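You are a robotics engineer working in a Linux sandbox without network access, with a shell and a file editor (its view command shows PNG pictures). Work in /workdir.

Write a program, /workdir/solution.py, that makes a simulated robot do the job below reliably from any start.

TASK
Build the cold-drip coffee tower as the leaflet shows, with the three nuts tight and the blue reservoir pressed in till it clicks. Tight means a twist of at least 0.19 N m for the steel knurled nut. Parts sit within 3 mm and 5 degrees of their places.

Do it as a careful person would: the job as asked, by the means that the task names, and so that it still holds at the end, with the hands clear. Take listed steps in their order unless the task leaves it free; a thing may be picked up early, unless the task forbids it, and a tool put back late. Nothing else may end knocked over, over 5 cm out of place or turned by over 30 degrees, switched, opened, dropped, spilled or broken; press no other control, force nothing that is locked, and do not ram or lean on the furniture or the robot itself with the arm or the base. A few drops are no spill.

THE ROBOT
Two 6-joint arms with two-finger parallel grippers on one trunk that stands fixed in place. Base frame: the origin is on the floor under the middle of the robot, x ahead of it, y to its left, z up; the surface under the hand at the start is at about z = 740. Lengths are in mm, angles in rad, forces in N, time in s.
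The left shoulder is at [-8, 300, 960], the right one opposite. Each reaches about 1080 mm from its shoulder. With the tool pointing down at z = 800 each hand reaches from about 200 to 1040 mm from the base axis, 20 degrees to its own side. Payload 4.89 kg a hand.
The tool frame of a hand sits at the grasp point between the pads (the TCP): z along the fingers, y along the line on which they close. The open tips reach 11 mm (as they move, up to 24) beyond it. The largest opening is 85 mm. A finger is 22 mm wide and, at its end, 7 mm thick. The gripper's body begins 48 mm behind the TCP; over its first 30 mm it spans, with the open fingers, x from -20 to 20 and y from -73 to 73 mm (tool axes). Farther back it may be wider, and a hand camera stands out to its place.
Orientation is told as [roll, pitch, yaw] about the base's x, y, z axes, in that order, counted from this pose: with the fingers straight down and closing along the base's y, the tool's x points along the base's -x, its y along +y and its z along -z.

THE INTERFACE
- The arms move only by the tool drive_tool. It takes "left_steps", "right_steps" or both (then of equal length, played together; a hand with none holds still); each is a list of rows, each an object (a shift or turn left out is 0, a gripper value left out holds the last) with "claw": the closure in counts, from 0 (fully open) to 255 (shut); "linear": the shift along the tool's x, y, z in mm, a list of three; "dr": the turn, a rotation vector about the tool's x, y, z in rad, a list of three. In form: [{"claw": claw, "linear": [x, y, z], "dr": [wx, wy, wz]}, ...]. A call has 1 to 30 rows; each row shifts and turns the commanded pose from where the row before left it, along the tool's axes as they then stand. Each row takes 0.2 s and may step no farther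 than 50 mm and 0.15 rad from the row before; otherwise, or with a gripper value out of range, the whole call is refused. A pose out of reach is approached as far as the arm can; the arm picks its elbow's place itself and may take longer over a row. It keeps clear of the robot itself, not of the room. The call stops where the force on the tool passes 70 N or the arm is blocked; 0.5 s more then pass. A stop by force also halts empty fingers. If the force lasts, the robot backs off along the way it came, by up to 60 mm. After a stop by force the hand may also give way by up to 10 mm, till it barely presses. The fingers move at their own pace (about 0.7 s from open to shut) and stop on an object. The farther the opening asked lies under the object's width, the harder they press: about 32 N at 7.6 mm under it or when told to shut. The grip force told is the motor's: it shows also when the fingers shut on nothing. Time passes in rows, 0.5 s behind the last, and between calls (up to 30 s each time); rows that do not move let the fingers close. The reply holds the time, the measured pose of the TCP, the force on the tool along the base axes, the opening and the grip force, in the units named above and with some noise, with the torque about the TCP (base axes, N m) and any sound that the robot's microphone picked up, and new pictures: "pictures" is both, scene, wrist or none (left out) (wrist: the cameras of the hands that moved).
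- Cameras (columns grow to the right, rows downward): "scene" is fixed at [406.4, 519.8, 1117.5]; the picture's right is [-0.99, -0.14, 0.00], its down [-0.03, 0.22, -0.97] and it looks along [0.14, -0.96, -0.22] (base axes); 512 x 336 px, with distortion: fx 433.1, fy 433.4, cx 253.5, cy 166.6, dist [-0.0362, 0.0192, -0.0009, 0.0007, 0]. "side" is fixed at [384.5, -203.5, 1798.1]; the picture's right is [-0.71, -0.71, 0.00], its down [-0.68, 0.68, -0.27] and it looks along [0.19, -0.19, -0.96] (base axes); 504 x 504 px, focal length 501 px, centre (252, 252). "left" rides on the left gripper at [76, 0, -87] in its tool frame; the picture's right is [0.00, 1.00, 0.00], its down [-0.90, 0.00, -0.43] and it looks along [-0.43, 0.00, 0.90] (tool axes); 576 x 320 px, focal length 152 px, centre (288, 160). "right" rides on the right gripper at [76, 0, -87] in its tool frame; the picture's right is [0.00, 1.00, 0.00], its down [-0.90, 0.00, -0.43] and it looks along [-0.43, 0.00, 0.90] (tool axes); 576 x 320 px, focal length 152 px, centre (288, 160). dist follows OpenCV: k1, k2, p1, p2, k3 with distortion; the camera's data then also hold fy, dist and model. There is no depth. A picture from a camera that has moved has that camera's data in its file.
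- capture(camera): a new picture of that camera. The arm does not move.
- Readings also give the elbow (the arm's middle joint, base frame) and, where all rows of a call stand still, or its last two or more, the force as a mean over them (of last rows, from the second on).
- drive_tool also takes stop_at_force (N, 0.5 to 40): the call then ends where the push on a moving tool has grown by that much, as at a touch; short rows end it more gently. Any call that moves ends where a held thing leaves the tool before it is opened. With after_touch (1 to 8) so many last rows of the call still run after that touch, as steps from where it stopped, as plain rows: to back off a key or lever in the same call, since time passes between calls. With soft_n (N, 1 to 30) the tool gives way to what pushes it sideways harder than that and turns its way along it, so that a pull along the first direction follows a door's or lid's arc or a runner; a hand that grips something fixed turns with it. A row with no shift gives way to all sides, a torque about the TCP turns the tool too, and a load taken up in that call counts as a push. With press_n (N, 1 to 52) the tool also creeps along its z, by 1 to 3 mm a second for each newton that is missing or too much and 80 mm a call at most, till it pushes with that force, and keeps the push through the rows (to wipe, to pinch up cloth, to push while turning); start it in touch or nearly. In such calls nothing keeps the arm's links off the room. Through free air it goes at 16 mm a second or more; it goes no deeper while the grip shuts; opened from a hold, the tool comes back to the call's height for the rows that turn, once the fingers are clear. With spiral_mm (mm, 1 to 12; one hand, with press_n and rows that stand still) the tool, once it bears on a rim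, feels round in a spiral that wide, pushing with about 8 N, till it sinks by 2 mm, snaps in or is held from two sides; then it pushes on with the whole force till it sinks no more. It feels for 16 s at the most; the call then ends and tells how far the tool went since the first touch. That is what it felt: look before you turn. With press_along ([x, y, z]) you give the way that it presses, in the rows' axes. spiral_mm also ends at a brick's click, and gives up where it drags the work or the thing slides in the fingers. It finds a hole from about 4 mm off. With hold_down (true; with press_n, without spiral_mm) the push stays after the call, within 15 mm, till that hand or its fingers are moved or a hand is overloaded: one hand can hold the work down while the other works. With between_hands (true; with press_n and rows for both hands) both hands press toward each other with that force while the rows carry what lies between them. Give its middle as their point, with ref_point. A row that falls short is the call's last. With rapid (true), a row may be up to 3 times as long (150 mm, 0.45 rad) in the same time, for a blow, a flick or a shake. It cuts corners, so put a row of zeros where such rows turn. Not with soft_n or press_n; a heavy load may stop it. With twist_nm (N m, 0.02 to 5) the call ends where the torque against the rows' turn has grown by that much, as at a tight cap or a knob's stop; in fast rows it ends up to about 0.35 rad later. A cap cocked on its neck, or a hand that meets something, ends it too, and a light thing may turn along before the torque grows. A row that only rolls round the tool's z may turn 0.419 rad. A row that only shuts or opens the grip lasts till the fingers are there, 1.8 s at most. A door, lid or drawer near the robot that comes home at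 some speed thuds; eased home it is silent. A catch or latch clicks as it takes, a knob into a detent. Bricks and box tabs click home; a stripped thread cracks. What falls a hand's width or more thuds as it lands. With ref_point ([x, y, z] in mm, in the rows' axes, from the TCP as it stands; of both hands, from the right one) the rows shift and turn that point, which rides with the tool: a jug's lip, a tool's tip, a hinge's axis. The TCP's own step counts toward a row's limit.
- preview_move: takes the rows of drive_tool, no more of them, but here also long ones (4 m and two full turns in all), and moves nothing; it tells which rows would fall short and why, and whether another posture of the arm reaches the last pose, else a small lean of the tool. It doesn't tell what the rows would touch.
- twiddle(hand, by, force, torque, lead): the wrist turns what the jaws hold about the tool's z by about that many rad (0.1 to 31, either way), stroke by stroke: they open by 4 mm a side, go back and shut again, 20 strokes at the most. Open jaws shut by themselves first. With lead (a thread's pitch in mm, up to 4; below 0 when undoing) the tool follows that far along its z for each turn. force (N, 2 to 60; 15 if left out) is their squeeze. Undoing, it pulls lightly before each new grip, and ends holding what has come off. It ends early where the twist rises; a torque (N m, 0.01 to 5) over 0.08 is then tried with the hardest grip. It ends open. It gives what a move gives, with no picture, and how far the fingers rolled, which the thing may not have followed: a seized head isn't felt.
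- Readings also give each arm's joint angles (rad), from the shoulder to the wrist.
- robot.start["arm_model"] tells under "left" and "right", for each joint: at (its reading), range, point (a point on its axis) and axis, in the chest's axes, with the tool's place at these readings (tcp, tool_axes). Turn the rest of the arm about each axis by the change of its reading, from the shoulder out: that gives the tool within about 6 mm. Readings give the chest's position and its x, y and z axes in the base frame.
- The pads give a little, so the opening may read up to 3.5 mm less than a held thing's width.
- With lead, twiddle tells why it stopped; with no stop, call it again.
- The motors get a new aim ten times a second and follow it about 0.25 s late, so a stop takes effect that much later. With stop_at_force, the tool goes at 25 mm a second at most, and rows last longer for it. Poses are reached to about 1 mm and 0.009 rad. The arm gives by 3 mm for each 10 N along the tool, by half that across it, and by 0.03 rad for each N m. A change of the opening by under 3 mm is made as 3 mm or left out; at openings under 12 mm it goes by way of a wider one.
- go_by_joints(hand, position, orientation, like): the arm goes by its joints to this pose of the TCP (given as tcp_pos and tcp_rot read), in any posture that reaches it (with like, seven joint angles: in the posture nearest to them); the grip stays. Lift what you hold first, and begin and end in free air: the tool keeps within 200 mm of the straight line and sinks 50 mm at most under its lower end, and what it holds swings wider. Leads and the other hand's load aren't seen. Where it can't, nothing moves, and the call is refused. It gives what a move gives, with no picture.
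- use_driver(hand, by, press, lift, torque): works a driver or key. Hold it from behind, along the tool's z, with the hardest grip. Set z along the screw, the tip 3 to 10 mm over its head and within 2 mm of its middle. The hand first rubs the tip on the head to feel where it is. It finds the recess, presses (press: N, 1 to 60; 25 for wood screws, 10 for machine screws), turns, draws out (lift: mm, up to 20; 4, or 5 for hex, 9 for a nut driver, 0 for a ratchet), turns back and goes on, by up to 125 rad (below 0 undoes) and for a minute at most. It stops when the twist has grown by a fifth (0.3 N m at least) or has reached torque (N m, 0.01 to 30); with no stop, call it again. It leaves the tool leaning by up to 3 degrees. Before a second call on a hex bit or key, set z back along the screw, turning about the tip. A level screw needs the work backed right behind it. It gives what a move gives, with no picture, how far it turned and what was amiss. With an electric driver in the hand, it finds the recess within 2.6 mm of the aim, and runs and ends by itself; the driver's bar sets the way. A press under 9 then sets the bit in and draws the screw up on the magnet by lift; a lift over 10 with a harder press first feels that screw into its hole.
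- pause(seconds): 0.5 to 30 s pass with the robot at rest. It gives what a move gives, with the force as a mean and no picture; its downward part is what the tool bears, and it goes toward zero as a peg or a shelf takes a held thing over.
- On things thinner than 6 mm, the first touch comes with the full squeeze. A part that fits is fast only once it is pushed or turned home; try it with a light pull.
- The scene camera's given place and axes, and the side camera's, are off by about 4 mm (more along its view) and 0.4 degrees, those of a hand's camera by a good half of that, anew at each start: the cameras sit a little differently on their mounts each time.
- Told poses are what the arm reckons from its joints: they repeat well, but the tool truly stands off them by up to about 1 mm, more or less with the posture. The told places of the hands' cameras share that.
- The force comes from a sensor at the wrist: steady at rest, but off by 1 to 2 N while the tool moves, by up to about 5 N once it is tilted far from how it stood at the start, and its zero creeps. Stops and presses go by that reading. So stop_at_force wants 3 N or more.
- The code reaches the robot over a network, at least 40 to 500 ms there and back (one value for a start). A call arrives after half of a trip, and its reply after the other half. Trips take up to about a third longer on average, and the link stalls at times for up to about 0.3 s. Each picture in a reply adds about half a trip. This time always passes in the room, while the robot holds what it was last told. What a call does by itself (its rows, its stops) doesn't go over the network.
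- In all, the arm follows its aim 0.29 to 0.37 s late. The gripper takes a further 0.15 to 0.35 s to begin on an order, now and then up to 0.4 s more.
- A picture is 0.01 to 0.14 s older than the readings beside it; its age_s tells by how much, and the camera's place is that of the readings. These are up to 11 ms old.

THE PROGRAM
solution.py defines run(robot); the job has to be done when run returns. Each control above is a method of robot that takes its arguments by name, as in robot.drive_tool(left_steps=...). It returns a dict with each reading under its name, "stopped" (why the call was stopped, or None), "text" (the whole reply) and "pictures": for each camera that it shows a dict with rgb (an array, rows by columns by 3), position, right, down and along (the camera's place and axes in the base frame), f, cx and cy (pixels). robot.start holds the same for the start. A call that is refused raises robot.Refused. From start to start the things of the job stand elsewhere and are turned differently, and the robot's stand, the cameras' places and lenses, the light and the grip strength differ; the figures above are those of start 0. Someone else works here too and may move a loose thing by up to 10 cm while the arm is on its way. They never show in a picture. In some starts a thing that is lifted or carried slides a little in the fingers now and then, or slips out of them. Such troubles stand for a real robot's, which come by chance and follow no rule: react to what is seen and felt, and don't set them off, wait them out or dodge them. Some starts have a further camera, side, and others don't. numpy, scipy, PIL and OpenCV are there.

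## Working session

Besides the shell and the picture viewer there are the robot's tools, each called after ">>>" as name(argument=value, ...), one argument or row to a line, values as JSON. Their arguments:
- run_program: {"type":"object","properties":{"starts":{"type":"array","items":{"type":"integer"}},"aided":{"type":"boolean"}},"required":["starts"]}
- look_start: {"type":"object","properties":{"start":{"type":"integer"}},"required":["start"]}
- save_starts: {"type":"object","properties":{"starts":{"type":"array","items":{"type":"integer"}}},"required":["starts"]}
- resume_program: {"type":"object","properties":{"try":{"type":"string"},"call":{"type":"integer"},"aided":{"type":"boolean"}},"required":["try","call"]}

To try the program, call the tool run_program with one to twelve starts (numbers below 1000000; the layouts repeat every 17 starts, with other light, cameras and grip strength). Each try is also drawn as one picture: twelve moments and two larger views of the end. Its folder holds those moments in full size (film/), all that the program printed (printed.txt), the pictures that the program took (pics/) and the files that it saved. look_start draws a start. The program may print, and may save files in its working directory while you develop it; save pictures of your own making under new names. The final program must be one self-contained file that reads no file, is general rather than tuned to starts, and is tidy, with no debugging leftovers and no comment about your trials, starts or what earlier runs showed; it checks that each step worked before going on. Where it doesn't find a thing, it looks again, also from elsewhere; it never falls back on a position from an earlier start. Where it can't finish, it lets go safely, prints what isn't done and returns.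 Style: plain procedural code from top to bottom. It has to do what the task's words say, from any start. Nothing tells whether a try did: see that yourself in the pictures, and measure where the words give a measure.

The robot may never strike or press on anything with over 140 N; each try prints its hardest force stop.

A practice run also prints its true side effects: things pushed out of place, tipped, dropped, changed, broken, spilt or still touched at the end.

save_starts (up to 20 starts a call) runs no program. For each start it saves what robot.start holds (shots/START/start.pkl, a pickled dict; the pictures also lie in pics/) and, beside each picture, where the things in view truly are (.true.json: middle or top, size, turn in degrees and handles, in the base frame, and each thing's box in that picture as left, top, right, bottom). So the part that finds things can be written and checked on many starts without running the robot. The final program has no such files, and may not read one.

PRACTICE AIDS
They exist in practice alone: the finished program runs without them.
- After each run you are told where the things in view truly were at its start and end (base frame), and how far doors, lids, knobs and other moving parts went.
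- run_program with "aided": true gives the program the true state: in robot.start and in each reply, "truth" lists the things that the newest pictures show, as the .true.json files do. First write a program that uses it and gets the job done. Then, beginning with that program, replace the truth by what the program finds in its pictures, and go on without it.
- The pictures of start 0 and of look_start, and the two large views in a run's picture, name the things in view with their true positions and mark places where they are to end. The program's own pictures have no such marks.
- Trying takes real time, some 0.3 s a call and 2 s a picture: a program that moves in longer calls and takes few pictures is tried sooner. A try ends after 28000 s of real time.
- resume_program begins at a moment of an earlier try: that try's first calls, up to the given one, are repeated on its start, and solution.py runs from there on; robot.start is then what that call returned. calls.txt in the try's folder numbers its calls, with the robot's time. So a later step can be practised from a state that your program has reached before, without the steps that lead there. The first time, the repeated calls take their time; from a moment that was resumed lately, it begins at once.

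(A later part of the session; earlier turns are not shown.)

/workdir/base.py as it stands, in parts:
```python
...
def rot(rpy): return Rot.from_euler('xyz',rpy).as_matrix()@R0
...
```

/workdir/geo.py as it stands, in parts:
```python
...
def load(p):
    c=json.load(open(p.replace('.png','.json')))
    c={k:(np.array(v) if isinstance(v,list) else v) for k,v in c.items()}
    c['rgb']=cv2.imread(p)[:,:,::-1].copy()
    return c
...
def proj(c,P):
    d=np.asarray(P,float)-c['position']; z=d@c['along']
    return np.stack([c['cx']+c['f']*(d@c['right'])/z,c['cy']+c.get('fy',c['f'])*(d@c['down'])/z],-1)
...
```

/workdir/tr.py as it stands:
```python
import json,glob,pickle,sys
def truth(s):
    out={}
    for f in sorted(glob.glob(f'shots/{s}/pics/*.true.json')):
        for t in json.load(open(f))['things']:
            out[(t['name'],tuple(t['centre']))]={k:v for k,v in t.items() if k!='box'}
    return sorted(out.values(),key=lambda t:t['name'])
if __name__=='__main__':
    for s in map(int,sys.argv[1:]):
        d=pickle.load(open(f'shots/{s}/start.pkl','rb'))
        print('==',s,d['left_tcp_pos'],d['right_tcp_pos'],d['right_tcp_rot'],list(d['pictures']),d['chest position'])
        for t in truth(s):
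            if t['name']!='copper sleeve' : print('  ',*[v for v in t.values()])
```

>>> run_program(
  starts=[2,3,4,5,6,7,8,9,10,11,12,13],
  aided=true,
)

```text
start 2: the program ran to its end; ended at 28 s after 16 calls; force stops 0; side effects: none; picture: runs/006_start2/film.png
truly, at the start (base frame, mm): coffee carafe middle [569.0, -391.0, 776.0], turned 98.0 degrees; copper sleeve middle [471.0, -501.0, 794.0], turned -77.0 degrees; copper sleeve middle [482.0, -547.0, 794.0], turned -77.0 degrees; copper sleeve middle [492.0, -593.0, 794.0], turned -77.0 degrees; three-armed plate middle [890.0, -211.0, 746.0], turned -89.0 degrees; copper sleeve middle [525.0, -489.0, 794.0], turned -77.0 degrees; copper sleeve middle [535.0, -535.0, 794.0], turned -77.0 degrees; copper sleeve middle [546.0, -581.0, 794.0], turned -77.0 degrees; three-armed plate middle [903.0, -419.0, 746.0], turned -86.0 degrees; grounds cylinder middle [903.0, -299.0, 771.0], turned -165.0 degrees; white stone filter middle [614.0, -170.0, 757.0], turned 12.0 degrees; black drip spreader middle [697.0, -574.0, 749.0], turned -103.0 degrees; brass dripper middle [888.0, -591.0, 757.0], turned 10.0 degrees; walnut reservoir cover middle [667.0, -417.0, 754.0], turned 148.0 degrees; steel knurled nut middle [598.0, -587.0, 749.0], turned -149.0 degrees; steel knurled nut middle [605.0, -497.0, 749.0], turned -128.0 degrees
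truly, at the end (base frame, mm): coffee carafe middle [569.0, -391.0, 776.0], turned 98.0 degrees; copper sleeve middle [471.0, -501.0, 794.0], turned -77.0 degrees; copper sleeve middle [482.0, -547.0, 794.0], turned -77.0 degrees; copper sleeve middle [492.0, -593.0, 794.0], turned -77.0 degrees; three-armed plate middle [890.0, -211.0, 746.0], turned -89.0 degrees; copper sleeve middle [525.0, -489.0, 794.0], turned -77.0 degrees; copper sleeve middle [535.0, -535.0, 794.0], turned -77.0 degrees; copper sleeve middle [546.0, -581.0, 794.0], turned -77.0 degrees; three-armed plate middle [903.0, -419.0, 746.0], turned -86.0 degrees; grounds cylinder middle [903.0, -299.0, 771.0], turned -165.0 degrees; white stone filter middle [614.0, -170.0, 757.0], turned 12.0 degrees; black drip spreader middle [697.0, -574.0, 749.0], turned -103.0 degrees; brass dripper middle [888.0, -591.0, 757.0], turned 10.0 degrees; walnut reservoir cover middle [667.0, -417.0, 754.0], turned 148.0 degrees; steel knurled nut middle [598.0, -587.0, 749.0], turned -149.0 degrees; steel knurled nut middle [605.0, -497.0, 749.0], turned -128.0 degrees

start 3: the program ran to its end; ended at 28 s after 16 calls; force stops 0; side effects: none; picture: runs/006_start3/film.png
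truly, at the start (base frame, mm): coffee carafe middle [669.0, -321.0, 776.0], turned -177.0 degrees; copper sleeve middle [444.0, -443.0, 794.0], turned -85.0 degrees; copper sleeve middle [449.0, -489.0, 794.0], turned -85.0 degrees; copper sleeve middle [453.0, -536.0, 794.0], turned -85.0 degrees; three-armed plate middle [887.0, -179.0, 746.0], turned -97.0 degrees; copper sleeve middle [499.0, -437.0, 794.0], turned -85.0 degrees; copper sleeve middle [503.0, -484.0, 794.0], turned -85.0 degrees; copper sleeve middle [508.0, -531.0, 794.0], turned -85.0 degrees; three-armed plate middle [892.0, -332.0, 746.0], turned -95.0 degrees; grounds cylinder middle [749.0, -314.0, 781.0], turned -90.0 degrees; white stone filter middle [531.0, -157.0, 757.0], turned 81.0 degrees; black drip spreader middle [653.0, -528.0, 749.0], turned 109.0 degrees; brass dripper middle [877.0, -458.0, 761.0], turned 97.0 degrees; walnut reservoir cover middle [580.0, -418.0, 754.0], turned 166.0 degrees; steel knurled nut middle [659.0, -440.0, 749.0], turned -102.0 degrees; steel knurled nut middle [474.0, -272.0, 749.0], turned -155.0 degrees
truly, at the end (base frame, mm): coffee carafe middle [669.0, -321.0, 776.0], turned -177.0 degrees; copper sleeve middle [444.0, -443.0, 794.0], turned -85.0 degrees; copper sleeve middle [449.0, -489.0, 794.0], turned -85.0 degrees; copper sleeve middle [453.0, -536.0, 794.0], turned -85.0 degrees; three-armed plate middle [887.0, -179.0, 746.0], turned -97.0 degrees; copper sleeve middle [499.0, -437.0, 794.0], turned -85.0 degrees; copper sleeve middle [503.0, -484.0, 794.0], turned -85.0 degrees; copper sleeve middle [508.0, -531.0, 794.0], turned -85.0 degrees; three-armed plate middle [892.0, -332.0, 746.0], turned -95.0 degrees; grounds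 cylinder middle [749.0, -314.0, 781.0], turned -90.0 degrees; white stone filter middle [531.0, -157.0, 757.0], turned 81.0 degrees; black drip spreader middle [653.0, -528.0, 749.0], turned 109.0 degrees; brass dripper middle [877.0, -458.0, 761.0], turned 97.0 degrees; walnut reservoir cover middle [580.0, -418.0, 754.0], turned 166.0 degrees; steel knurled nut middle [659.0, -440.0, 749.0], turned -102.0 degrees; steel knurled nut middle [474.0, -272.0, 749.0], turned -155.0 degrees

start 4: the program ran to its end; ended at 30 s after 16 calls; force stops 0; side effects: none; picture: runs/006_start4/film.png
truly, at the start (base frame, mm): coffee carafe middle [499.0, -341.0, 776.0], turned -93.0 degrees; copper sleeve middle [247.0, -438.0, 794.0], turned -85.0 degrees; copper sleeve middle [252.0, -485.0, 794.0], turned -85.0 degrees; copper sleeve middle [256.0, -532.0, 794.0], turned -85.0 degrees; three-armed plate middle [707.0, -180.0, 746.0], turned -83.0 degrees; copper sleeve middle [302.0, -433.0, 794.0], turned -85.0 degrees; copper sleeve middle [306.0, -480.0, 794.0], turned -85.0 degrees; copper sleeve middle [311.0, -527.0, 794.0], turned -85.0 degrees; three-armed plate middle [685.0, -385.0, 746.0], turned -90.0 degrees; grounds cylinder middle [720.0, -500.0, 771.0], turned -175.0 degrees; white stone filter middle [308.0, -359.0, 757.0], turned -106.0 degrees; black drip spreader middle [493.0, -473.0, 749.0], turned -75.0 degrees; brass dripper middle [551.0, -551.0, 761.0], turned 102.0 degrees; walnut reservoir cover middle [382.0, -511.0, 754.0], turned 29.0 degrees; steel knurled nut middle [432.0, -383.0, 749.0], turned -16.0 degrees; steel knurled nut middle [527.0, -408.0, 749.0], turned -4.0 degrees
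truly, at the end (base frame, mm): coffee carafe middle [499.0, -341.0, 776.0], turned -93.0 degrees; copper sleeve middle [247.0, -438.0, 794.0], turned -85.0 degrees; copper sleeve middle [252.0, -485.0, 794.0], turned -85.0 degrees; copper sleeve middle [256.0, -532.0, 794.0], turned -85.0 degrees; three-armed plate middle [707.0, -180.0, 746.0], turned -83.0 degrees; copper sleeve middle [302.0, -433.0, 794.0], turned -85.0 degrees; copper sleeve middle [306.0, -480.0, 794.0], turned -85.0 degrees; copper sleeve middle [311.0, -527.0, 794.0], turned -85.0 degrees; three-armed plate middle [685.0, -385.0, 746.0], turned -90.0 degrees; grounds cylinder middle [720.0, -500.0, 771.0], turned -175.0 degrees; white stone filter middle [308.0, -359.0, 757.0], turned -106.0 degrees; black drip spreader middle [493.0, -473.0, 749.0], turned -75.0 degrees; brass dripper middle [551.0, -551.0, 761.0], turned 102.0 degrees; walnut reservoir cover middle [382.0, -511.0, 754.0], turned 29.0 degrees; steel knurled nut middle [432.0, -383.0, 749.0], turned -16.0 degrees; steel knurled nut middle [527.0, -408.0, 749.0], turned -4.0 degrees

start 5: the program ran to its end; ended at 35 s after 16 calls; force stops 0; side effects: none; picture: runs/006_start5/film.png
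truly, at the start (base frame, mm): coffee carafe middle [750.0, -364.0, 776.0], turned -96.0 degrees; copper sleeve middle [502.0, -424.0, 794.0], turned -98.0 degrees; copper sleeve middle [496.0, -471.0, 794.0], turned -98.0 degrees; copper sleeve middle [489.0, -517.0, 794.0], turned -98.0 degrees; three-armed plate middle [958.0, -205.0, 746.0], turned -92.0 degrees; copper sleeve middle [557.0, -432.0, 794.0], turned -98.0 degrees; copper sleeve middle [550.0, -478.0, 794.0], turned -98.0 degrees; copper sleeve middle [544.0, -525.0, 794.0], turned -98.0 degrees; three-armed plate middle [956.0, -381.0, 746.0], turned -95.0 degrees; grounds cylinder middle [906.0, -437.0, 783.0], turned -53.0 degrees; white stone filter middle [649.0, -167.0, 757.0], turned 114.0 degrees; black drip spreader middle [628.0, -509.0, 749.0], turned 150.0 degrees; brass dripper middle [749.0, -475.0, 761.0], turned 110.0 degrees; walnut reservoir cover middle [566.0, -326.0, 754.0], turned -66.0 degrees; steel knurled nut middle [676.0, -363.0, 749.0], turned -59.0 degrees; steel knurled nut middle [478.0, -280.0, 749.0], turned 21.0 degrees
truly, at the end (base frame, mm): coffee carafe middle [750.0, -364.0, 776.0], turned -96.0 degrees; copper sleeve middle [502.0, -424.0, 794.0], turned -98.0 degrees; copper sleeve middle [496.0, -471.0, 794.0], turned -98.0 degrees; copper sleeve middle [489.0, -517.0, 794.0], turned -98.0 degrees; three-armed plate middle [958.0, -205.0, 746.0], turned -92.0 degrees; copper sleeve middle [557.0, -432.0, 794.0], turned -98.0 degrees; copper sleeve middle [550.0, -478.0, 794.0], turned -98.0 degrees; copper sleeve middle [544.0, -525.0, 794.0], turned -98.0 degrees; three-armed plate middle [956.0, -381.0, 746.0], turned -95.0 degrees; grounds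 cylinder middle [906.0, -437.0, 783.0], turned -53.0 degrees; white stone filter middle [649.0, -167.0, 757.0], turned 114.0 degrees; black drip spreader middle [628.0, -509.0, 749.0], turned 150.0 degrees; brass dripper middle [749.0, -475.0, 761.0], turned 110.0 degrees; walnut reservoir cover middle [566.0, -326.0, 754.0], turned -66.0 degrees; steel knurled nut middle [676.0, -363.0, 749.0], turned -59.0 degrees; steel knurled nut middle [478.0, -280.0, 749.0], turned 21.0 degrees

start 6: the program ran to its end; ended at 27 s after 16 calls; force stops 0; side effects: none; picture: runs/006_start6/film.png
truly, at the start (base frame, mm): coffee carafe middle [697.0, -342.0, 776.0], turned -92.0 degrees; copper sleeve middle [470.0, -439.0, 794.0], turned -95.0 degrees; copper sleeve middle [465.0, -485.0, 794.0], turned -95.0 degrees; copper sleeve middle [461.0, -532.0, 794.0], turned -95.0 degrees; three-armed plate middle [912.0, -240.0, 746.0], turned -83.0 degrees; copper sleeve middle [524.0, -444.0, 794.0], turned -95.0 degrees; copper sleeve middle [520.0, -491.0, 794.0], turned -95.0 degrees; copper sleeve middle [516.0, -537.0, 794.0], turned -95.0 degrees; three-armed plate middle [903.0, -409.0, 746.0], turned -173.0 degrees; grounds cylinder middle [568.0, -240.0, 771.0], turned 123.0 degrees; white stone filter middle [485.0, -234.0, 757.0], turned 168.0 degrees; black drip spreader middle [646.0, -518.0, 749.0], turned 121.0 degrees; brass dripper middle [588.0, -433.0, 761.0], turned -42.0 degrees; walnut reservoir cover middle [568.0, -329.0, 754.0], turned -83.0 degrees; steel knurled nut middle [902.0, -537.0, 749.0], turned 126.0 degrees; steel knurled nut middle [408.0, -432.0, 749.0], turned 179.0 degrees
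truly, at the end (base frame, mm): coffee carafe middle [697.0, -342.0, 776.0], turned -92.0 degrees; copper sleeve middle [470.0, -439.0, 794.0], turned -95.0 degrees; copper sleeve middle [465.0, -485.0, 794.0], turned -95.0 degrees; copper sleeve middle [461.0, -532.0, 794.0], turned -95.0 degrees; three-armed plate middle [912.0, -240.0, 746.0], turned -83.0 degrees; copper sleeve middle [524.0, -444.0, 794.0], turned -95.0 degrees; copper sleeve middle [520.0, -491.0, 794.0], turned -95.0 degrees; copper sleeve middle [516.0, -537.0, 794.0], turned -95.0 degrees; three-armed plate middle [903.0, -409.0, 746.0], turned -173.0 degrees; grounds cylinder middle [568.0, -240.0, 771.0], turned 123.0 degrees; white stone filter middle [485.0, -234.0, 757.0], turned 168.0 degrees; black drip spreader middle [646.0, -518.0, 749.0], turned 121.0 degrees; brass dripper middle [588.0, -433.0, 761.0], turned -42.0 degrees; walnut reservoir cover middle [568.0, -329.0, 754.0], turned -83.0 degrees; steel knurled nut middle [902.0, -537.0, 749.0], turned 126.0 degrees; steel knurled nut middle [408.0, -432.0, 749.0], turned 179.0 degrees

start 7: the program ran to its end; ended at 27 s after 16 calls; force stops 0; side effects: none; picture: runs/006_start7/film.png
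truly, at the start (base frame, mm): coffee carafe middle [473.0, -279.0, 776.0], turned -178.0 degrees; copper sleeve middle [362.0, -524.0, 794.0], turned -91.0 degrees; copper sleeve middle [361.0, -571.0, 794.0], turned -91.0 degrees; copper sleeve middle [360.0, -618.0, 794.0], turned -91.0 degrees; three-armed plate middle [798.0, -301.0, 746.0], turned -93.0 degrees; copper sleeve middle [417.0, -525.0, 794.0], turned -91.0 degrees; copper sleeve middle [416.0, -572.0, 794.0], turned -91.0 degrees; copper sleeve middle [415.0, -619.0, 794.0], turned -91.0 degrees; three-armed plate middle [794.0, -476.0, 746.0], turned -83.0 degrees; grounds cylinder middle [773.0, -377.0, 771.0], turned 11.0 degrees; white stone filter middle [361.0, -334.0, 757.0], turned -65.0 degrees; black drip spreader middle [783.0, -619.0, 749.0], turned -60.0 degrees; brass dripper middle [626.0, -645.0, 761.0], turned -103.0 degrees; walnut reservoir cover middle [596.0, -480.0, 754.0], turned -98.0 degrees; steel knurled nut middle [541.0, -418.0, 749.0], turned 92.0 degrees; steel knurled nut middle [514.0, -507.0, 749.0], turned -164.0 degrees
truly, at the end (base frame, mm): coffee carafe middle [473.0, -279.0, 776.0], turned -178.0 degrees; copper sleeve middle [362.0, -524.0, 794.0], turned -91.0 degrees; copper sleeve middle [361.0, -571.0, 794.0], turned -91.0 degrees; copper sleeve middle [360.0, -618.0, 794.0], turned -91.0 degrees; three-armed plate middle [798.0, -301.0, 746.0], turned -93.0 degrees; copper sleeve middle [417.0, -525.0, 794.0], turned -91.0 degrees; copper sleeve middle [416.0, -572.0, 794.0], turned -91.0 degrees; copper sleeve middle [415.0, -619.0, 794.0], turned -91.0 degrees; three-armed plate middle [794.0, -476.0, 746.0], turned -83.0 degrees; grounds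 cylinder middle [773.0, -377.0, 771.0], turned 11.0 degrees; white stone filter middle [361.0, -334.0, 757.0], turned -65.0 degrees; black drip spreader middle [783.0, -619.0, 749.0], turned -60.0 degrees; brass dripper middle [626.0, -645.0, 761.0], turned -103.0 degrees; walnut reservoir cover middle [596.0, -480.0, 754.0], turned -98.0 degrees; steel knurled nut middle [541.0, -418.0, 749.0], turned 92.0 degrees; steel knurled nut middle [514.0, -507.0, 749.0], turned -164.0 degrees

start 8: the program ran to its end; ended at 30 s after 16 calls; force stops 0; side effects: none; picture: runs/006_start8/film.png
truly, at the start (base frame, mm): coffee carafe middle [553.0, -471.0, 776.0], turned 6.0 degrees; copper sleeve middle [408.0, -513.0, 794.0], turned -90.0 degrees; copper sleeve middle [408.0, -560.0, 794.0], turned -90.0 degrees; copper sleeve middle [408.0, -607.0, 794.0], turned -90.0 degrees; three-armed plate middle [796.0, -288.0, 746.0], turned -103.0 degrees; copper sleeve middle [463.0, -513.0, 794.0], turned -90.0 degrees; copper sleeve middle [463.0, -560.0, 794.0], turned -90.0 degrees; copper sleeve middle [463.0, -607.0, 794.0], turned -90.0 degrees; three-armed plate middle [796.0, -491.0, 746.0], turned -77.0 degrees; grounds cylinder middle [815.0, -374.0, 771.0], turned 37.0 degrees; white stone filter middle [483.0, -308.0, 757.0], turned 128.0 degrees; black drip spreader middle [445.0, -442.0, 749.0], turned 43.0 degrees; brass dripper middle [803.0, -630.0, 761.0], turned -116.0 degrees; walnut reservoir cover middle [540.0, -601.0, 754.0], turned -124.0 degrees; steel knurled nut middle [399.0, -359.0, 749.0], turned -80.0 degrees; steel knurled nut middle [337.0, -636.0, 749.0], turned 169.0 degrees
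truly, at the end (base frame, mm): coffee carafe middle [553.0, -471.0, 776.0], turned 6.0 degrees; copper sleeve middle [408.0, -513.0, 794.0], turned -90.0 degrees; copper sleeve middle [408.0, -560.0, 794.0], turned -90.0 degrees; copper sleeve middle [408.0, -607.0, 794.0], turned -90.0 degrees; three-armed plate middle [796.0, -288.0, 746.0], turned -103.0 degrees; copper sleeve middle [463.0, -513.0, 794.0], turned -90.0 degrees; copper sleeve middle [463.0, -560.0, 794.0], turned -90.0 degrees; copper sleeve middle [463.0, -607.0, 794.0], turned -90.0 degrees; three-armed plate middle [796.0, -491.0, 746.0], turned -77.0 degrees; grounds cylinder middle [815.0, -374.0, 771.0], turned 37.0 degrees; white stone filter middle [483.0, -308.0, 757.0], turned 128.0 degrees; black drip spreader middle [445.0, -442.0, 749.0], turned 43.0 degrees; brass dripper middle [803.0, -630.0, 761.0], turned -116.0 degrees; walnut reservoir cover middle [540.0, -601.0, 754.0], turned -124.0 degrees; steel knurled nut middle [399.0, -359.0, 749.0], turned -80.0 degrees; steel knurled nut middle [337.0, -636.0, 749.0], turned 169.0 degrees

start 9: the program ran to its end; ended at 31 s after 16 calls; force stops 0; side effects: none; picture: runs/006_start9/film.png
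truly, at the start (base frame, mm): coffee carafe middle [489.0, -334.0, 776.0], turned 14.0 degrees; copper sleeve middle [267.0, -402.0, 794.0], turned -94.0 degrees; copper sleeve middle [264.0, -449.0, 794.0], turned -94.0 degrees; copper sleeve middle [261.0, -496.0, 794.0], turned -94.0 degrees; three-armed plate middle [696.0, -192.0, 746.0], turned -101.0 degrees; copper sleeve middle [322.0, -405.0, 794.0], turned -94.0 degrees; copper sleeve middle [319.0, -452.0, 794.0], turned -94.0 degrees; copper sleeve middle [316.0, -499.0, 794.0], turned -94.0 degrees; three-armed plate middle [706.0, -406.0, 746.0], turned -90.0 degrees; grounds cylinder middle [459.0, -446.0, 771.0], turned 20.0 degrees; white stone filter middle [360.0, -184.0, 757.0], turned -14.0 degrees; black drip spreader middle [417.0, -539.0, 749.0], turned -40.0 degrees; brass dripper middle [542.0, -439.0, 761.0], turned -114.0 degrees; walnut reservoir cover middle [290.0, -300.0, 754.0], turned 150.0 degrees; steel knurled nut middle [386.0, -430.0, 749.0], turned -73.0 degrees; steel knurled nut middle [703.0, -506.0, 749.0], turned -97.0 degrees
truly, at the end (base frame, mm): coffee carafe middle [489.0, -334.0, 776.0], turned 14.0 degrees; copper sleeve middle [267.0, -402.0, 794.0], turned -94.0 degrees; copper sleeve middle [264.0, -449.0, 794.0], turned -94.0 degrees; copper sleeve middle [261.0, -496.0, 794.0], turned -94.0 degrees; three-armed plate middle [696.0, -192.0, 746.0], turned -101.0 degrees; copper sleeve middle [322.0, -405.0, 794.0], turned -94.0 degrees; copper sleeve middle [319.0, -452.0, 794.0], turned -94.0 degrees; copper sleeve middle [316.0, -499.0, 794.0], turned -94.0 degrees; three-armed plate middle [706.0, -406.0, 746.0], turned -90.0 degrees; grounds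 cylinder middle [459.0, -446.0, 771.0], turned 20.0 degrees; white stone filter middle [360.0, -184.0, 757.0], turned -14.0 degrees; black drip spreader middle [417.0, -539.0, 749.0], turned -40.0 degrees; brass dripper middle [542.0, -439.0, 761.0], turned -114.0 degrees; walnut reservoir cover middle [290.0, -300.0, 754.0], turned 150.0 degrees; steel knurled nut middle [386.0, -430.0, 749.0], turned -73.0 degrees; steel knurled nut middle [703.0, -506.0, 749.0], turned -97.0 degrees

start 10: the program ran to its end; ended at 33 s after 16 calls; force stops 0; side effects: none; picture: runs/006_start10/film.png
truly, at the start (base frame, mm): coffee carafe middle [676.0, -369.0, 776.0], turned -83.0 degrees; copper sleeve middle [451.0, -485.0, 794.0], turned -82.0 degrees; copper sleeve middle [458.0, -532.0, 794.0], turned -82.0 degrees; copper sleeve middle [464.0, -578.0, 794.0], turned -82.0 degrees; three-armed plate middle [897.0, -270.0, 746.0], turned 1.0 degrees; copper sleeve middle [506.0, -477.0, 794.0], turned -82.0 degrees; copper sleeve middle [512.0, -524.0, 794.0], turned -82.0 degrees; copper sleeve middle [519.0, -570.0, 794.0], turned -82.0 degrees; three-armed plate middle [902.0, -408.0, 746.0], turned -90.0 degrees; grounds cylinder middle [564.0, -254.0, 771.0], turned -109.0 degrees; white stone filter middle [606.0, -388.0, 757.0], turned -86.0 degrees; black drip spreader middle [531.0, -342.0, 749.0], turned -32.0 degrees; brass dripper middle [574.0, -486.0, 761.0], turned 168.0 degrees; walnut reservoir cover middle [667.0, -463.0, 754.0], turned -70.0 degrees; steel knurled nut middle [456.0, -403.0, 749.0], turned -9.0 degrees; steel knurled nut middle [906.0, -575.0, 749.0], turned 165.0 degrees
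truly, at the end (base frame, mm): coffee carafe middle [676.0, -369.0, 776.0], turned -83.0 degrees; copper sleeve middle [451.0, -485.0, 794.0], turned -82.0 degrees; copper sleeve middle [458.0, -532.0, 794.0], turned -82.0 degrees; copper sleeve middle [464.0, -578.0, 794.0], turned -82.0 degrees; three-armed plate middle [897.0, -270.0, 746.0], turned 1.0 degrees; copper sleeve middle [506.0, -477.0, 794.0], turned -82.0 degrees; copper sleeve middle [512.0, -524.0, 794.0], turned -82.0 degrees; copper sleeve middle [519.0, -570.0, 794.0], turned -82.0 degrees; three-armed plate middle [902.0, -408.0, 746.0], turned -90.0 degrees; grounds cylinder middle [564.0, -254.0, 771.0], turned -109.0 degrees; white stone filter middle [606.0, -388.0, 757.0], turned -86.0 degrees; black drip spreader middle [531.0, -342.0, 749.0], turned -32.0 degrees; brass dripper middle [574.0, -486.0, 761.0], turned 168.0 degrees; walnut reservoir cover middle [667.0, -463.0, 754.0], turned -70.0 degrees; steel knurled nut middle [456.0, -403.0, 749.0], turned -9.0 degrees; steel knurled nut middle [906.0, -575.0, 749.0], turned 165.0 degrees

start 11: the program ran to its end; ended at 30 s after 16 calls; force stops 0; side effects: none; picture: runs/006_start11/film.png
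truly, at the start (base frame, mm): coffee carafe middle [336.0, -330.0, 776.0], turned -172.0 degrees; copper sleeve middle [330.0, -447.0, 794.0], turned -72.0 degrees; copper sleeve middle [344.0, -492.0, 794.0], turned -72.0 degrees; copper sleeve middle [358.0, -537.0, 794.0], turned -72.0 degrees; three-armed plate middle [804.0, -203.0, 746.0], turned -76.0 degrees; copper sleeve middle [382.0, -431.0, 794.0], turned -72.0 degrees; copper sleeve middle [396.0, -475.0, 794.0], turned -72.0 degrees; copper sleeve middle [411.0, -520.0, 794.0], turned -72.0 degrees; three-armed plate middle [801.0, -386.0, 746.0], turned -83.0 degrees; grounds cylinder middle [562.0, -518.0, 771.0], turned 87.0 degrees; white stone filter middle [502.0, -278.0, 757.0], turned -88.0 degrees; black drip spreader middle [421.0, -236.0, 749.0], turned -76.0 degrees; brass dripper middle [558.0, -450.0, 761.0], turned -19.0 degrees; walnut reservoir cover middle [597.0, -362.0, 754.0], turned 55.0 degrees; steel knurled nut middle [483.0, -507.0, 749.0], turned 32.0 degrees; steel knurled nut middle [448.0, -343.0, 749.0], turned 23.0 degrees
truly, at the end (base frame, mm): coffee carafe middle [336.0, -330.0, 776.0], turned -172.0 degrees; copper sleeve middle [330.0, -447.0, 794.0], turned -72.0 degrees; copper sleeve middle [344.0, -492.0, 794.0], turned -72.0 degrees; copper sleeve middle [358.0, -537.0, 794.0], turned -72.0 degrees; three-armed plate middle [804.0, -203.0, 746.0], turned -76.0 degrees; copper sleeve middle [382.0, -431.0, 794.0], turned -72.0 degrees; copper sleeve middle [396.0, -475.0, 794.0], turned -72.0 degrees; copper sleeve middle [411.0, -520.0, 794.0], turned -72.0 degrees; three-armed plate middle [801.0, -386.0, 746.0], turned -83.0 degrees; grounds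 cylinder middle [562.0, -518.0, 771.0], turned 87.0 degrees; white stone filter middle [502.0, -278.0, 757.0], turned -88.0 degrees; black drip spreader middle [421.0, -236.0, 749.0], turned -76.0 degrees; brass dripper middle [558.0, -450.0, 761.0], turned -19.0 degrees; walnut reservoir cover middle [597.0, -362.0, 754.0], turned 55.0 degrees; steel knurled nut middle [483.0, -507.0, 749.0], turned 32.0 degrees; steel knurled nut middle [448.0, -343.0, 749.0], turned 23.0 degrees

start 12: the program ran to its end; ended at 29 s after 16 calls; force stops 0; side effects: none; picture: runs/006_start12/film.png
truly, at the start (base frame, mm): coffee carafe middle [424.0, -251.0, 776.0], turned 4.0 degrees; copper sleeve middle [510.0, -429.0, 794.0], turned -97.0 degrees; copper sleeve middle [503.0, -476.0, 794.0], turned -97.0 degrees; copper sleeve middle [497.0, -523.0, 794.0], turned -97.0 degrees; three-armed plate middle [896.0, -202.0, 746.0], turned -90.0 degrees; copper sleeve middle [564.0, -437.0, 794.0], turned -97.0 degrees; copper sleeve middle [558.0, -483.0, 794.0], turned -97.0 degrees; copper sleeve middle [552.0, -530.0, 794.0], turned -97.0 degrees; three-armed plate middle [903.0, -364.0, 746.0], turned -93.0 degrees; grounds cylinder middle [584.0, -268.0, 771.0], turned 151.0 degrees; white stone filter middle [559.0, -360.0, 757.0], turned -33.0 degrees; black drip spreader middle [712.0, -526.0, 749.0], turned -22.0 degrees; brass dripper middle [685.0, -350.0, 761.0], turned 171.0 degrees; walnut reservoir cover middle [702.0, -443.0, 754.0], turned -85.0 degrees; steel knurled nut middle [916.0, -530.0, 749.0], turned -137.0 degrees; steel knurled nut middle [433.0, -340.0, 749.0], turned 148.0 degrees
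truly, at the end (base frame, mm): coffee carafe middle [424.0, -251.0, 776.0], turned 4.0 degrees; copper sleeve middle [510.0, -429.0, 794.0], turned -97.0 degrees; copper sleeve middle [503.0, -476.0, 794.0], turned -97.0 degrees; copper sleeve middle [497.0, -523.0, 794.0], turned -97.0 degrees; three-armed plate middle [896.0, -202.0, 746.0], turned -90.0 degrees; copper sleeve middle [564.0, -437.0, 794.0], turned -97.0 degrees; copper sleeve middle [558.0, -483.0, 794.0], turned -97.0 degrees; copper sleeve middle [552.0, -530.0, 794.0], turned -97.0 degrees; three-armed plate middle [903.0, -364.0, 746.0], turned -93.0 degrees; grounds cylinder middle [584.0, -268.0, 771.0], turned 151.0 degrees; white stone filter middle [559.0, -360.0, 757.0], turned -33.0 degrees; black drip spreader middle [712.0, -526.0, 749.0], turned -22.0 degrees; brass dripper middle [685.0, -350.0, 761.0], turned 171.0 degrees; walnut reservoir cover middle [702.0, -443.0, 754.0], turned -85.0 degrees; steel knurled nut middle [916.0, -530.0, 749.0], turned -137.0 degrees; steel knurled nut middle [433.0, -340.0, 749.0], turned 148.0 degrees

start 13: the program ran to its end; ended at 30 s after 16 calls; force stops 0; side effects: none; picture: runs/006_start13/film.png
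truly, at the start (base frame, mm): coffee carafe middle [703.0, -607.0, 776.0], turned 108.0 degrees; copper sleeve middle [251.0, -531.0, 794.0], turned -104.0 degrees; copper sleeve middle [239.0, -576.0, 794.0], turned -104.0 degrees; copper sleeve middle [227.0, -622.0, 794.0], turned -104.0 degrees; three-armed plate middle [694.0, -273.0, 746.0], turned -108.0 degrees; copper sleeve middle [304.0, -544.0, 794.0], turned -104.0 degrees; copper sleeve middle [292.0, -590.0, 794.0], turned -104.0 degrees; copper sleeve middle [281.0, -635.0, 794.0], turned -104.0 degrees; three-armed plate middle [687.0, -484.0, 746.0], turned -93.0 degrees; grounds cylinder middle [498.0, -649.0, 771.0], turned -17.0 degrees; white stone filter middle [297.0, -412.0, 757.0], turned 91.0 degrees; black drip spreader middle [383.0, -343.0, 749.0], turned -161.0 degrees; brass dripper middle [608.0, -652.0, 761.0], turned -108.0 degrees; walnut reservoir cover middle [493.0, -538.0, 754.0], turned -109.0 degrees; steel knurled nut middle [441.0, -447.0, 749.0], turned -8.0 degrees; steel knurled nut middle [234.0, -389.0, 749.0], turned 143.0 degrees
truly, at the end (base frame, mm): coffee carafe middle [703.0, -607.0, 776.0], turned 108.0 degrees; copper sleeve middle [251.0, -531.0, 794.0], turned -104.0 degrees; copper sleeve middle [239.0, -576.0, 794.0], turned -104.0 degrees; copper sleeve middle [227.0, -622.0, 794.0], turned -104.0 degrees; three-armed plate middle [694.0, -273.0, 746.0], turned -108.0 degrees; copper sleeve middle [304.0, -544.0, 794.0], turned -104.0 degrees; copper sleeve middle [292.0, -590.0, 794.0], turned -104.0 degrees; copper sleeve middle [281.0, -635.0, 794.0], turned -104.0 degrees; three-armed plate middle [687.0, -484.0, 746.0], turned -93.0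 degrees; grounds cylinder middle [498.0, -649.0, 771.0], turned -17.0 degrees; white stone filter middle [297.0, -412.0, 757.0], turned 91.0 degrees; black drip spreader middle [383.0, -343.0, 749.0], turned -161.0 degrees; brass dripper middle [608.0, -652.0, 761.0], turned -108.0 degrees; walnut reservoir cover middle [493.0, -538.0, 754.0], turned -109.0 degrees; steel knurled nut middle [441.0, -447.0, 749.0], turned -8.0 degrees; steel knurled nut middle [234.0, -389.0, 749.0], turned 143.0 degrees
```

>>> run_program(
  starts=[14,15,16],
  aided=true,
)

```text
start 14: the program ran to its end; ended at 31 s after 16 calls; force stops 0; side effects: none; picture: runs/007_start14/film.png
truly, at the start (base frame, mm): coffee carafe middle [439.0, -359.0, 776.0], turned 158.0 degrees; copper sleeve middle [310.0, -477.0, 794.0], turned -98.0 degrees; copper sleeve middle [304.0, -524.0, 794.0], turned -98.0 degrees; copper sleeve middle [297.0, -570.0, 794.0], turned -98.0 degrees; three-armed plate middle [748.0, -240.0, 746.0], turned -83.0 degrees; copper sleeve middle [365.0, -485.0, 794.0], turned -98.0 degrees; copper sleeve middle [358.0, -532.0, 794.0], turned -98.0 degrees; copper sleeve middle [351.0, -578.0, 794.0], turned -98.0 degrees; three-armed plate middle [746.0, -393.0, 746.0], turned -95.0 degrees; grounds cylinder middle [433.0, -460.0, 771.0], turned 69.0 degrees; white stone filter middle [514.0, -569.0, 757.0], turned -83.0 degrees; black drip spreader middle [382.0, -251.0, 749.0], turned 24.0 degrees; brass dripper middle [778.0, -574.0, 761.0], turned -125.0 degrees; walnut reservoir cover middle [528.0, -463.0, 754.0], turned 179.0 degrees; steel knurled nut middle [799.0, -501.0, 749.0], turned 24.0 degrees; steel knurled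 nut middle [707.0, -512.0, 749.0], turned -50.0 degrees
truly, at the end (base frame, mm): coffee carafe middle [439.0, -359.0, 776.0], turned 158.0 degrees; copper sleeve middle [310.0, -477.0, 794.0], turned -98.0 degrees; copper sleeve middle [304.0, -524.0, 794.0], turned -98.0 degrees; copper sleeve middle [297.0, -570.0, 794.0], turned -98.0 degrees; three-armed plate middle [748.0, -240.0, 746.0], turned -83.0 degrees; copper sleeve middle [365.0, -485.0, 794.0], turned -98.0 degrees; copper sleeve middle [358.0, -532.0, 794.0], turned -98.0 degrees; copper sleeve middle [351.0, -578.0, 794.0], turned -98.0 degrees; three-armed plate middle [746.0, -393.0, 746.0], turned -95.0 degrees; grounds cylinder middle [433.0, -460.0, 771.0], turned 69.0 degrees; white stone filter middle [514.0, -569.0, 757.0], turned -83.0 degrees; black drip spreader middle [382.0, -251.0, 749.0], turned 24.0 degrees; brass dripper middle [778.0, -574.0, 761.0], turned -125.0 degrees; walnut reservoir cover middle [528.0, -463.0, 754.0], turned 179.0 degrees; steel knurled nut middle [799.0, -501.0, 749.0], turned 24.0 degrees; steel knurled nut middle [707.0, -512.0, 749.0], turned -50.0 degrees

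start 15: the program ran to its end; ended at 37 s after 16 calls; force stops 0; side effects: none; picture: runs/007_start15/film.png
truly, at the start (base frame, mm): coffee carafe middle [496.0, -264.0, 776.0], turned 127.0 degrees; copper sleeve middle [444.0, -452.0, 794.0], turned -80.0 degrees; copper sleeve middle [452.0, -498.0, 794.0], turned -80.0 degrees; copper sleeve middle [460.0, -544.0, 794.0], turned -80.0 degrees; three-armed plate middle [906.0, -181.0, 746.0], turned -105.0 degrees; copper sleeve middle [498.0, -442.0, 794.0], turned -80.0 degrees; copper sleeve middle [506.0, -489.0, 794.0], turned -80.0 degrees; copper sleeve middle [514.0, -535.0, 794.0], turned -80.0 degrees; three-armed plate middle [908.0, -385.0, 746.0], turned 105.0 degrees; grounds cylinder middle [859.0, -330.0, 771.0], turned -82.0 degrees; white stone filter middle [610.0, -351.0, 757.0], turned -160.0 degrees; black drip spreader middle [654.0, -541.0, 749.0], turned 16.0 degrees; brass dripper middle [722.0, -513.0, 761.0], turned 161.0 degrees; walnut reservoir cover middle [698.0, -441.0, 754.0], turned -85.0 degrees; steel knurled nut middle [590.0, -531.0, 749.0], turned -13.0 degrees; steel knurled nut middle [705.0, -349.0, 749.0], turned -135.0 degrees
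truly, at the end (base frame, mm): coffee carafe middle [496.0, -264.0, 776.0], turned 127.0 degrees; copper sleeve middle [444.0, -452.0, 794.0], turned -80.0 degrees; copper sleeve middle [452.0, -498.0, 794.0], turned -80.0 degrees; copper sleeve middle [460.0, -544.0, 794.0], turned -80.0 degrees; three-armed plate middle [906.0, -181.0, 746.0], turned -105.0 degrees; copper sleeve middle [498.0, -442.0, 794.0], turned -80.0 degrees; copper sleeve middle [506.0, -489.0, 794.0], turned -80.0 degrees; copper sleeve middle [514.0, -535.0, 794.0], turned -80.0 degrees; three-armed plate middle [908.0, -385.0, 746.0], turned 105.0 degrees; grounds cylinder middle [859.0, -330.0, 771.0], turned -82.0 degrees; white stone filter middle [610.0, -351.0, 757.0], turned -160.0 degrees; black drip spreader middle [654.0, -541.0, 749.0], turned 16.0 degrees; brass dripper middle [722.0, -513.0, 761.0], turned 161.0 degrees; walnut reservoir cover middle [698.0, -441.0, 754.0], turned -85.0 degrees; steel knurled nut middle [590.0, -531.0, 749.0], turned -13.0 degrees; steel knurled nut middle [705.0, -349.0, 749.0], turned -135.0 degrees

start 16: the program ran to its end; ended at 30 s after 16 calls; force stops 0; side effects: none; picture: runs/007_start16/film.png
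truly, at the start (base frame, mm): coffee carafe middle [739.0, -526.0, 776.0], turned 128.0 degrees; copper sleeve middle [309.0, -479.0, 794.0], turned -97.0 degrees; copper sleeve middle [303.0, -525.0, 794.0], turned -97.0 degrees; copper sleeve middle [296.0, -572.0, 794.0], turned -97.0 degrees; three-armed plate middle [747.0, -232.0, 746.0], turned 91.0 degrees; copper sleeve middle [363.0, -486.0, 794.0], turned -97.0 degrees; copper sleeve middle [357.0, -533.0, 794.0], turned -97.0 degrees; copper sleeve middle [351.0, -579.0, 794.0], turned -97.0 degrees; three-armed plate middle [752.0, -393.0, 746.0], turned 1.0 degrees; grounds cylinder middle [763.0, -323.0, 771.0], turned 30.0 degrees; white stone filter middle [366.0, -314.0, 757.0], turned -137.0 degrees; black drip spreader middle [556.0, -551.0, 749.0], turned -72.0 degrees; brass dripper middle [644.0, -573.0, 763.0], turned -88.0 degrees; walnut reservoir cover middle [509.0, -429.0, 754.0], turned -70.0 degrees; steel knurled nut middle [465.0, -299.0, 749.0], turned 71.0 degrees; steel knurled nut middle [432.0, -468.0, 749.0], turned -32.0 degrees
truly, at the end (base frame, mm): coffee carafe middle [739.0, -526.0, 776.0], turned 128.0 degrees; copper sleeve middle [309.0, -479.0, 794.0], turned -97.0 degrees; copper sleeve middle [303.0, -525.0, 794.0], turned -97.0 degrees; copper sleeve middle [296.0, -572.0, 794.0], turned -97.0 degrees; three-armed plate middle [747.0, -232.0, 746.0], turned 91.0 degrees; copper sleeve middle [363.0, -486.0, 794.0], turned -97.0 degrees; copper sleeve middle [357.0, -533.0, 794.0], turned -97.0 degrees; copper sleeve middle [351.0, -579.0, 794.0], turned -97.0 degrees; three-armed plate middle [752.0, -393.0, 746.0], turned 1.0 degrees; grounds cylinder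 middle [763.0, -323.0, 771.0], turned 30.0 degrees; white stone filter middle [366.0, -314.0, 757.0], turned -137.0 degrees; black drip spreader middle [556.0, -551.0, 749.0], turned -72.0 degrees; brass dripper middle [644.0, -573.0, 763.0], turned -88.0 degrees; walnut reservoir cover middle [509.0, -429.0, 754.0], turned -70.0 degrees; steel knurled nut middle [465.0, -299.0, 749.0], turned 71.0 degrees; steel knurled nut middle [432.0, -468.0, 749.0], turned -32.0 degrees
```

```bash
cd /workdir; mkdir -p data; for s in $(seq 0 16); do cp runs/00[567]_start$s/survey.pkl data/survey$s.pkl; done; ls data | wc -l
python3 -c "
from geo import *
from base import *
np.set_printoptions(precision=2,suppress=True,linewidth=200)
E=[];D=[];A=[]
for s in range(17):
    pics,tr=pickle.load(open(f'data/survey{s}.pkl','rb'))
    for c in pics:
        R=rot(c['rpy']);Rc=np.stack([c['right'],c['down'],c['along']],1)
        M=np.array([[0,-0.9029,-0.4298],[1,0,0],[0,-0.4298,0.9029]])
        Rt=Rc@M.T
        E.append(np.r_[Rt.T@(c['position']-c['tcp']),1000*Rot.from_matrix(R.T@Rt).as_rotvec(),np.array(c['tcp'])-c['cmd'][0],1000*Rot.from_matrix(c['cmd'][1].T@Rt).as_rotvec()])
E=np.array(E).reshape(17,10,-1)
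print(np.median(E,(0,1)),E.std(1).mean(0),E.mean(1).std(0),sep='\n');print(E[0]);print(E[5,:,6:9].T)
"
```

```text
17Traceback (most recent call last):
  File "<string>", line 13, in <module>
    E=np.array(E).reshape(17,10,-1)
ValueError: cannot reshape array of size 2244 into shape (17,10,newaxis)
```

```bash
cd /workdir; python3 -c "
from geo import *
from base import *
np.set_printoptions(precision=2,suppress=True,linewidth=200)
E=[];D=[];A=[]
for s in range(17):
    pics,tr=pickle.load(open(f'data/survey{s}.pkl','rb'))
    for c in pics:
        R=rot(c['rpy']);Rc=np.stack([c['right'],c['down'],c['along']],1)
        M=np.array([[0,-0.9029,-0.4298],[1,0,0],[0,-0.4298,0.9029]])
        Rt=Rc@M.T
        E.append(np.r_[Rt.T@(c['position']-c['tcp']),1000*Rot.from_matrix(R.T@Rt).as_rotvec(),np.array(c['tcp'])-c['cmd'][0],1000*Rot.from_matrix(c['cmd'][1].T@Rt).as_rotvec()])
E=np.array(E).reshape(17,11,-1)
print(np.median(E,(0,1)),E.std(1).mean(0),E.mean(1).std(0),sep='\n');print(E[0]);print(E[5,:,6:9].T)
pics,tr=pickle.load(open(f'data/survey4.pkl','rb'))
ims=[c['rgb'][:,:,::-1] for c in pics];ims.append(np.max(ims,0))
cv2.imwrite('v/a.png',np.vstack([np.hstack(ims[i*3:i*3+3]) for i in range(4)]))
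"
```

```text
[ 75.74   0.03 -87.14   0.03  -0.62  -0.    -0.1   -0.2   -0.2    0.15  -0.72  -0.71]
[0.16 0.16 0.15 0.46 0.52 0.5  0.28 0.31 0.3  1.51 1.53 0.5 ]
[0.21 0.21 0.03 0.58 0.8  0.82 0.24 0.32 0.22 0.99 1.12 1.38]
[[ 76.     0.02 -87.1   -1.21   0.     1.39  -0.1    0.     0.4    0.79  -0.     1.39]
 [ 76.     0.35 -87.1    0.6   -0.     1.29   0.2   -0.4    0.2    0.6   -0.     1.29]
 [ 76.11   0.17 -87.09   0.51   0.13   1.22  -0.5   -0.1   -0.3    0.51   0.13   1.22]
 [ 76.14  -0.07 -87.18  -0.27   0.56   0.94   0.6   -0.3   -0.1   -2.27  -0.44   0.94]
 [ 76.06  -0.27 -86.74  -0.19   0.76   0.82   0.4    0.6    0.3   -2.19   0.76   0.82]
 [ 76.24   0.19 -87.16  -0.18   0.45   1.3    0.4   -0.2    0.4   -2.18   0.45   1.3 ]
 [ 75.97   0.12 -87.14  -0.35   0.8    1.04  -0.1    0.     0.3   -2.35   0.8    1.04]
 [ 75.9    0.13 -87.01  -0.3    1.12   0.9    0.9    0.1   -0.5   -2.3    1.12   0.9 ]
 [ 76.1    0.34 -87.51   0.04   1.12   0.52   0.2   -0.1   -0.1   -1.96   1.12   0.51]
 [ 75.82   0.33 -87.19  -0.28   1.43   0.85   0.3   -0.5    0.4   -2.28   1.43   0.85]
 [ 76.22   0.13 -87.19   0.02   1.06   0.49   0.5   -0.3   -0.3   -1.98   3.06   0.49]]
[[ 0.6  0.2 -0.5  0.6  0.1 -0.2 -0.5 -0.3  0.   0.3  0.1]
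 [-0.2 -0.4  0.1 -0.2  0.   0.  -0.2 -0.4 -0.1 -0.8 -0.6]
 [-0.3 -0.1 -0.8 -0.6 -0.2 -0.2  0.  -0.2 -0.3 -1.1 -0.3]]
```

View /workdir/v/a.png

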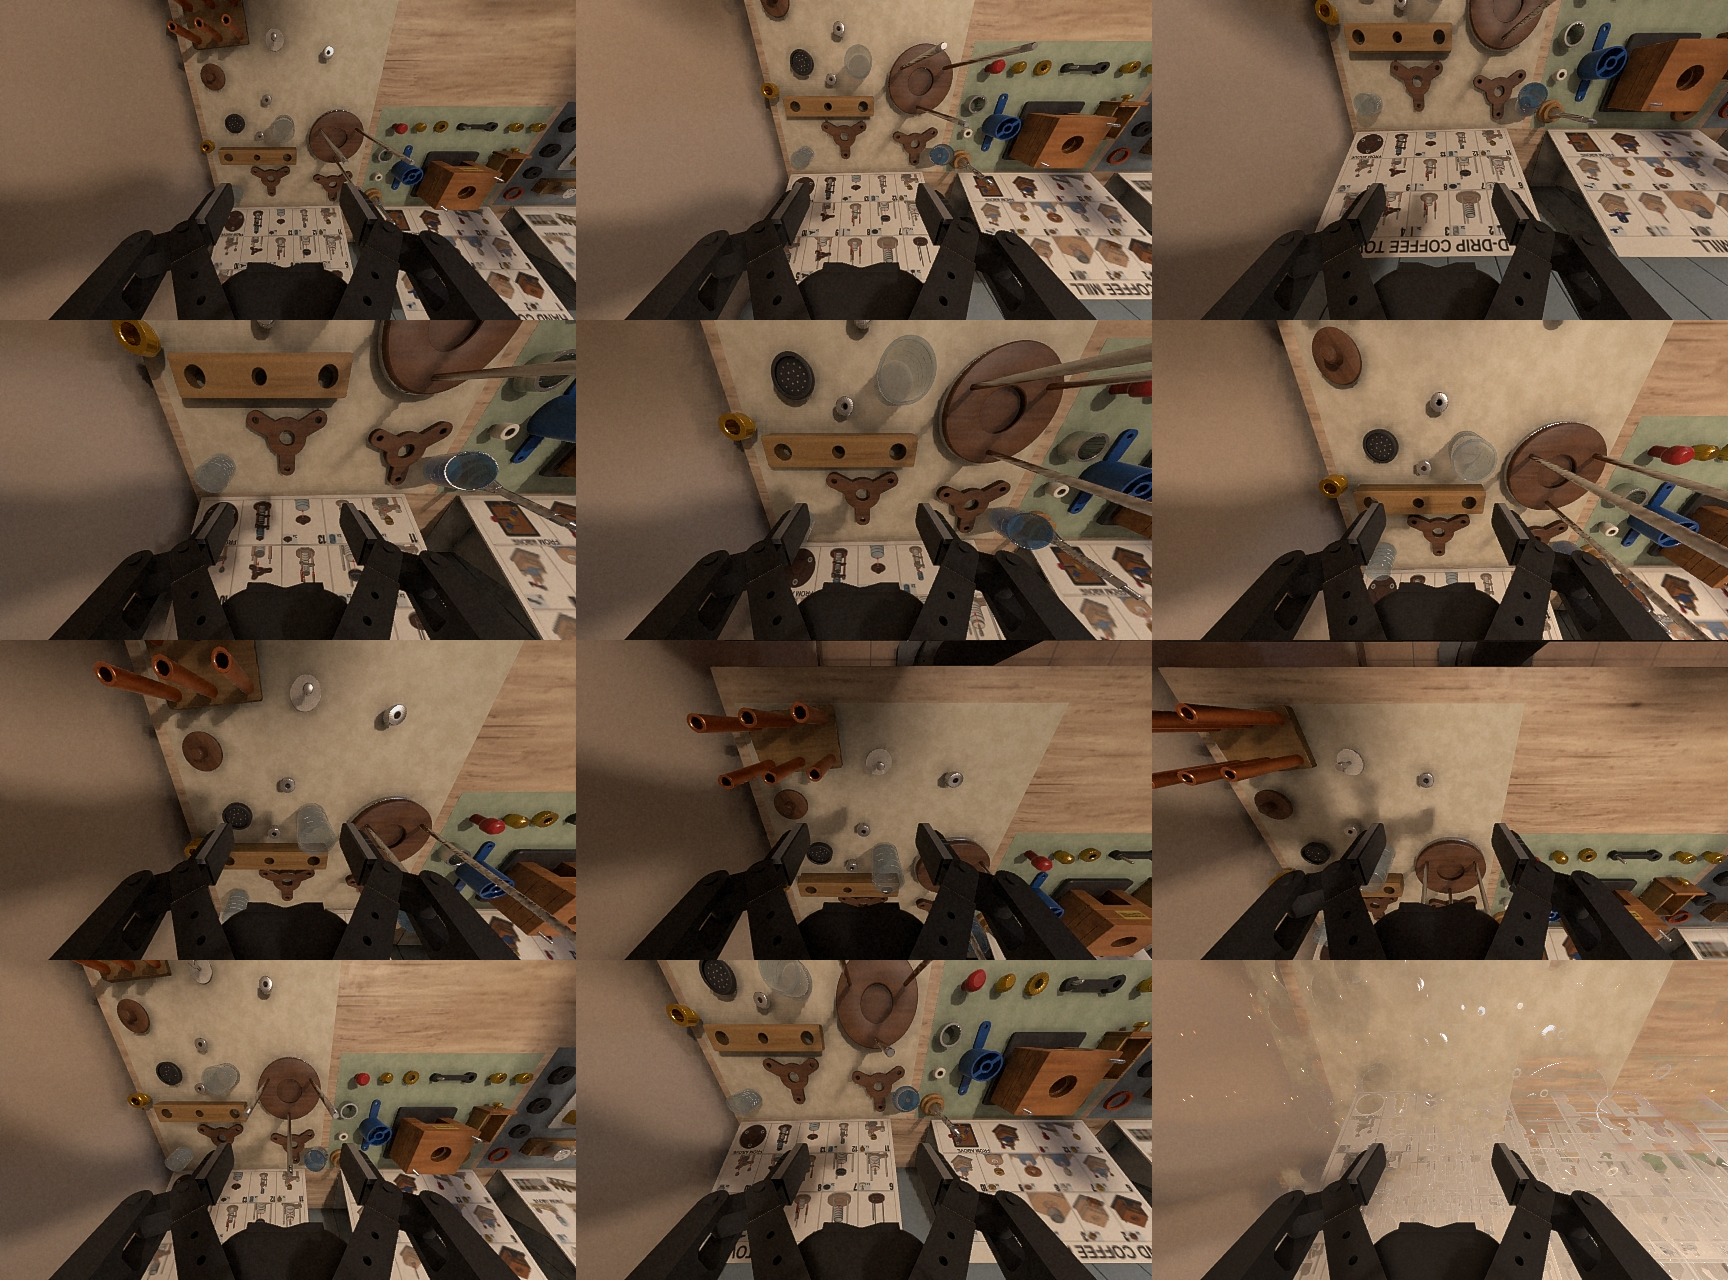

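```bash
cd /workdir; python3 -c "
from geo import *
import pickle
M=np.array([[0,-0.9029,-0.4298],[1,0,0],[0,-0.4298,0.9029]])
cam=dict(position=np.array([75.75,0,-87.1]),right=M[:,0],down=M[:,1],along=M[:,2],f=151.9,cx=288,cy=160)
ims=[]
for s in (0,4,5):
    pics,tr=pickle.load(open(f'data/survey{s}.pkl','rb'))
    a=np.mean([c['rgb'][:,:,::-1] for c in pics],0)[170:320,150:430]
    a=cv2.resize((255*(a/200)**.6).clip(0,255).astype(np.uint8),None,fx=6,fy=6,interpolation=cv2.INTER_CUBIC)
    for sy in (-1,1):
      for x in (-11,11):
        for y in (42.6,49.6):
          for z in (11,-26.5):
            u=(proj(cam,[x,sy*y,z])-[150,170])*6
            cv2.circle(a,tuple(u.round().astype(int)),2,(0,0,255),-1)
    ims.append(a[:600])
cv2.imwrite('v/a.png',np.vstack(ims[:2]))
"
```

```text
(no output)
```

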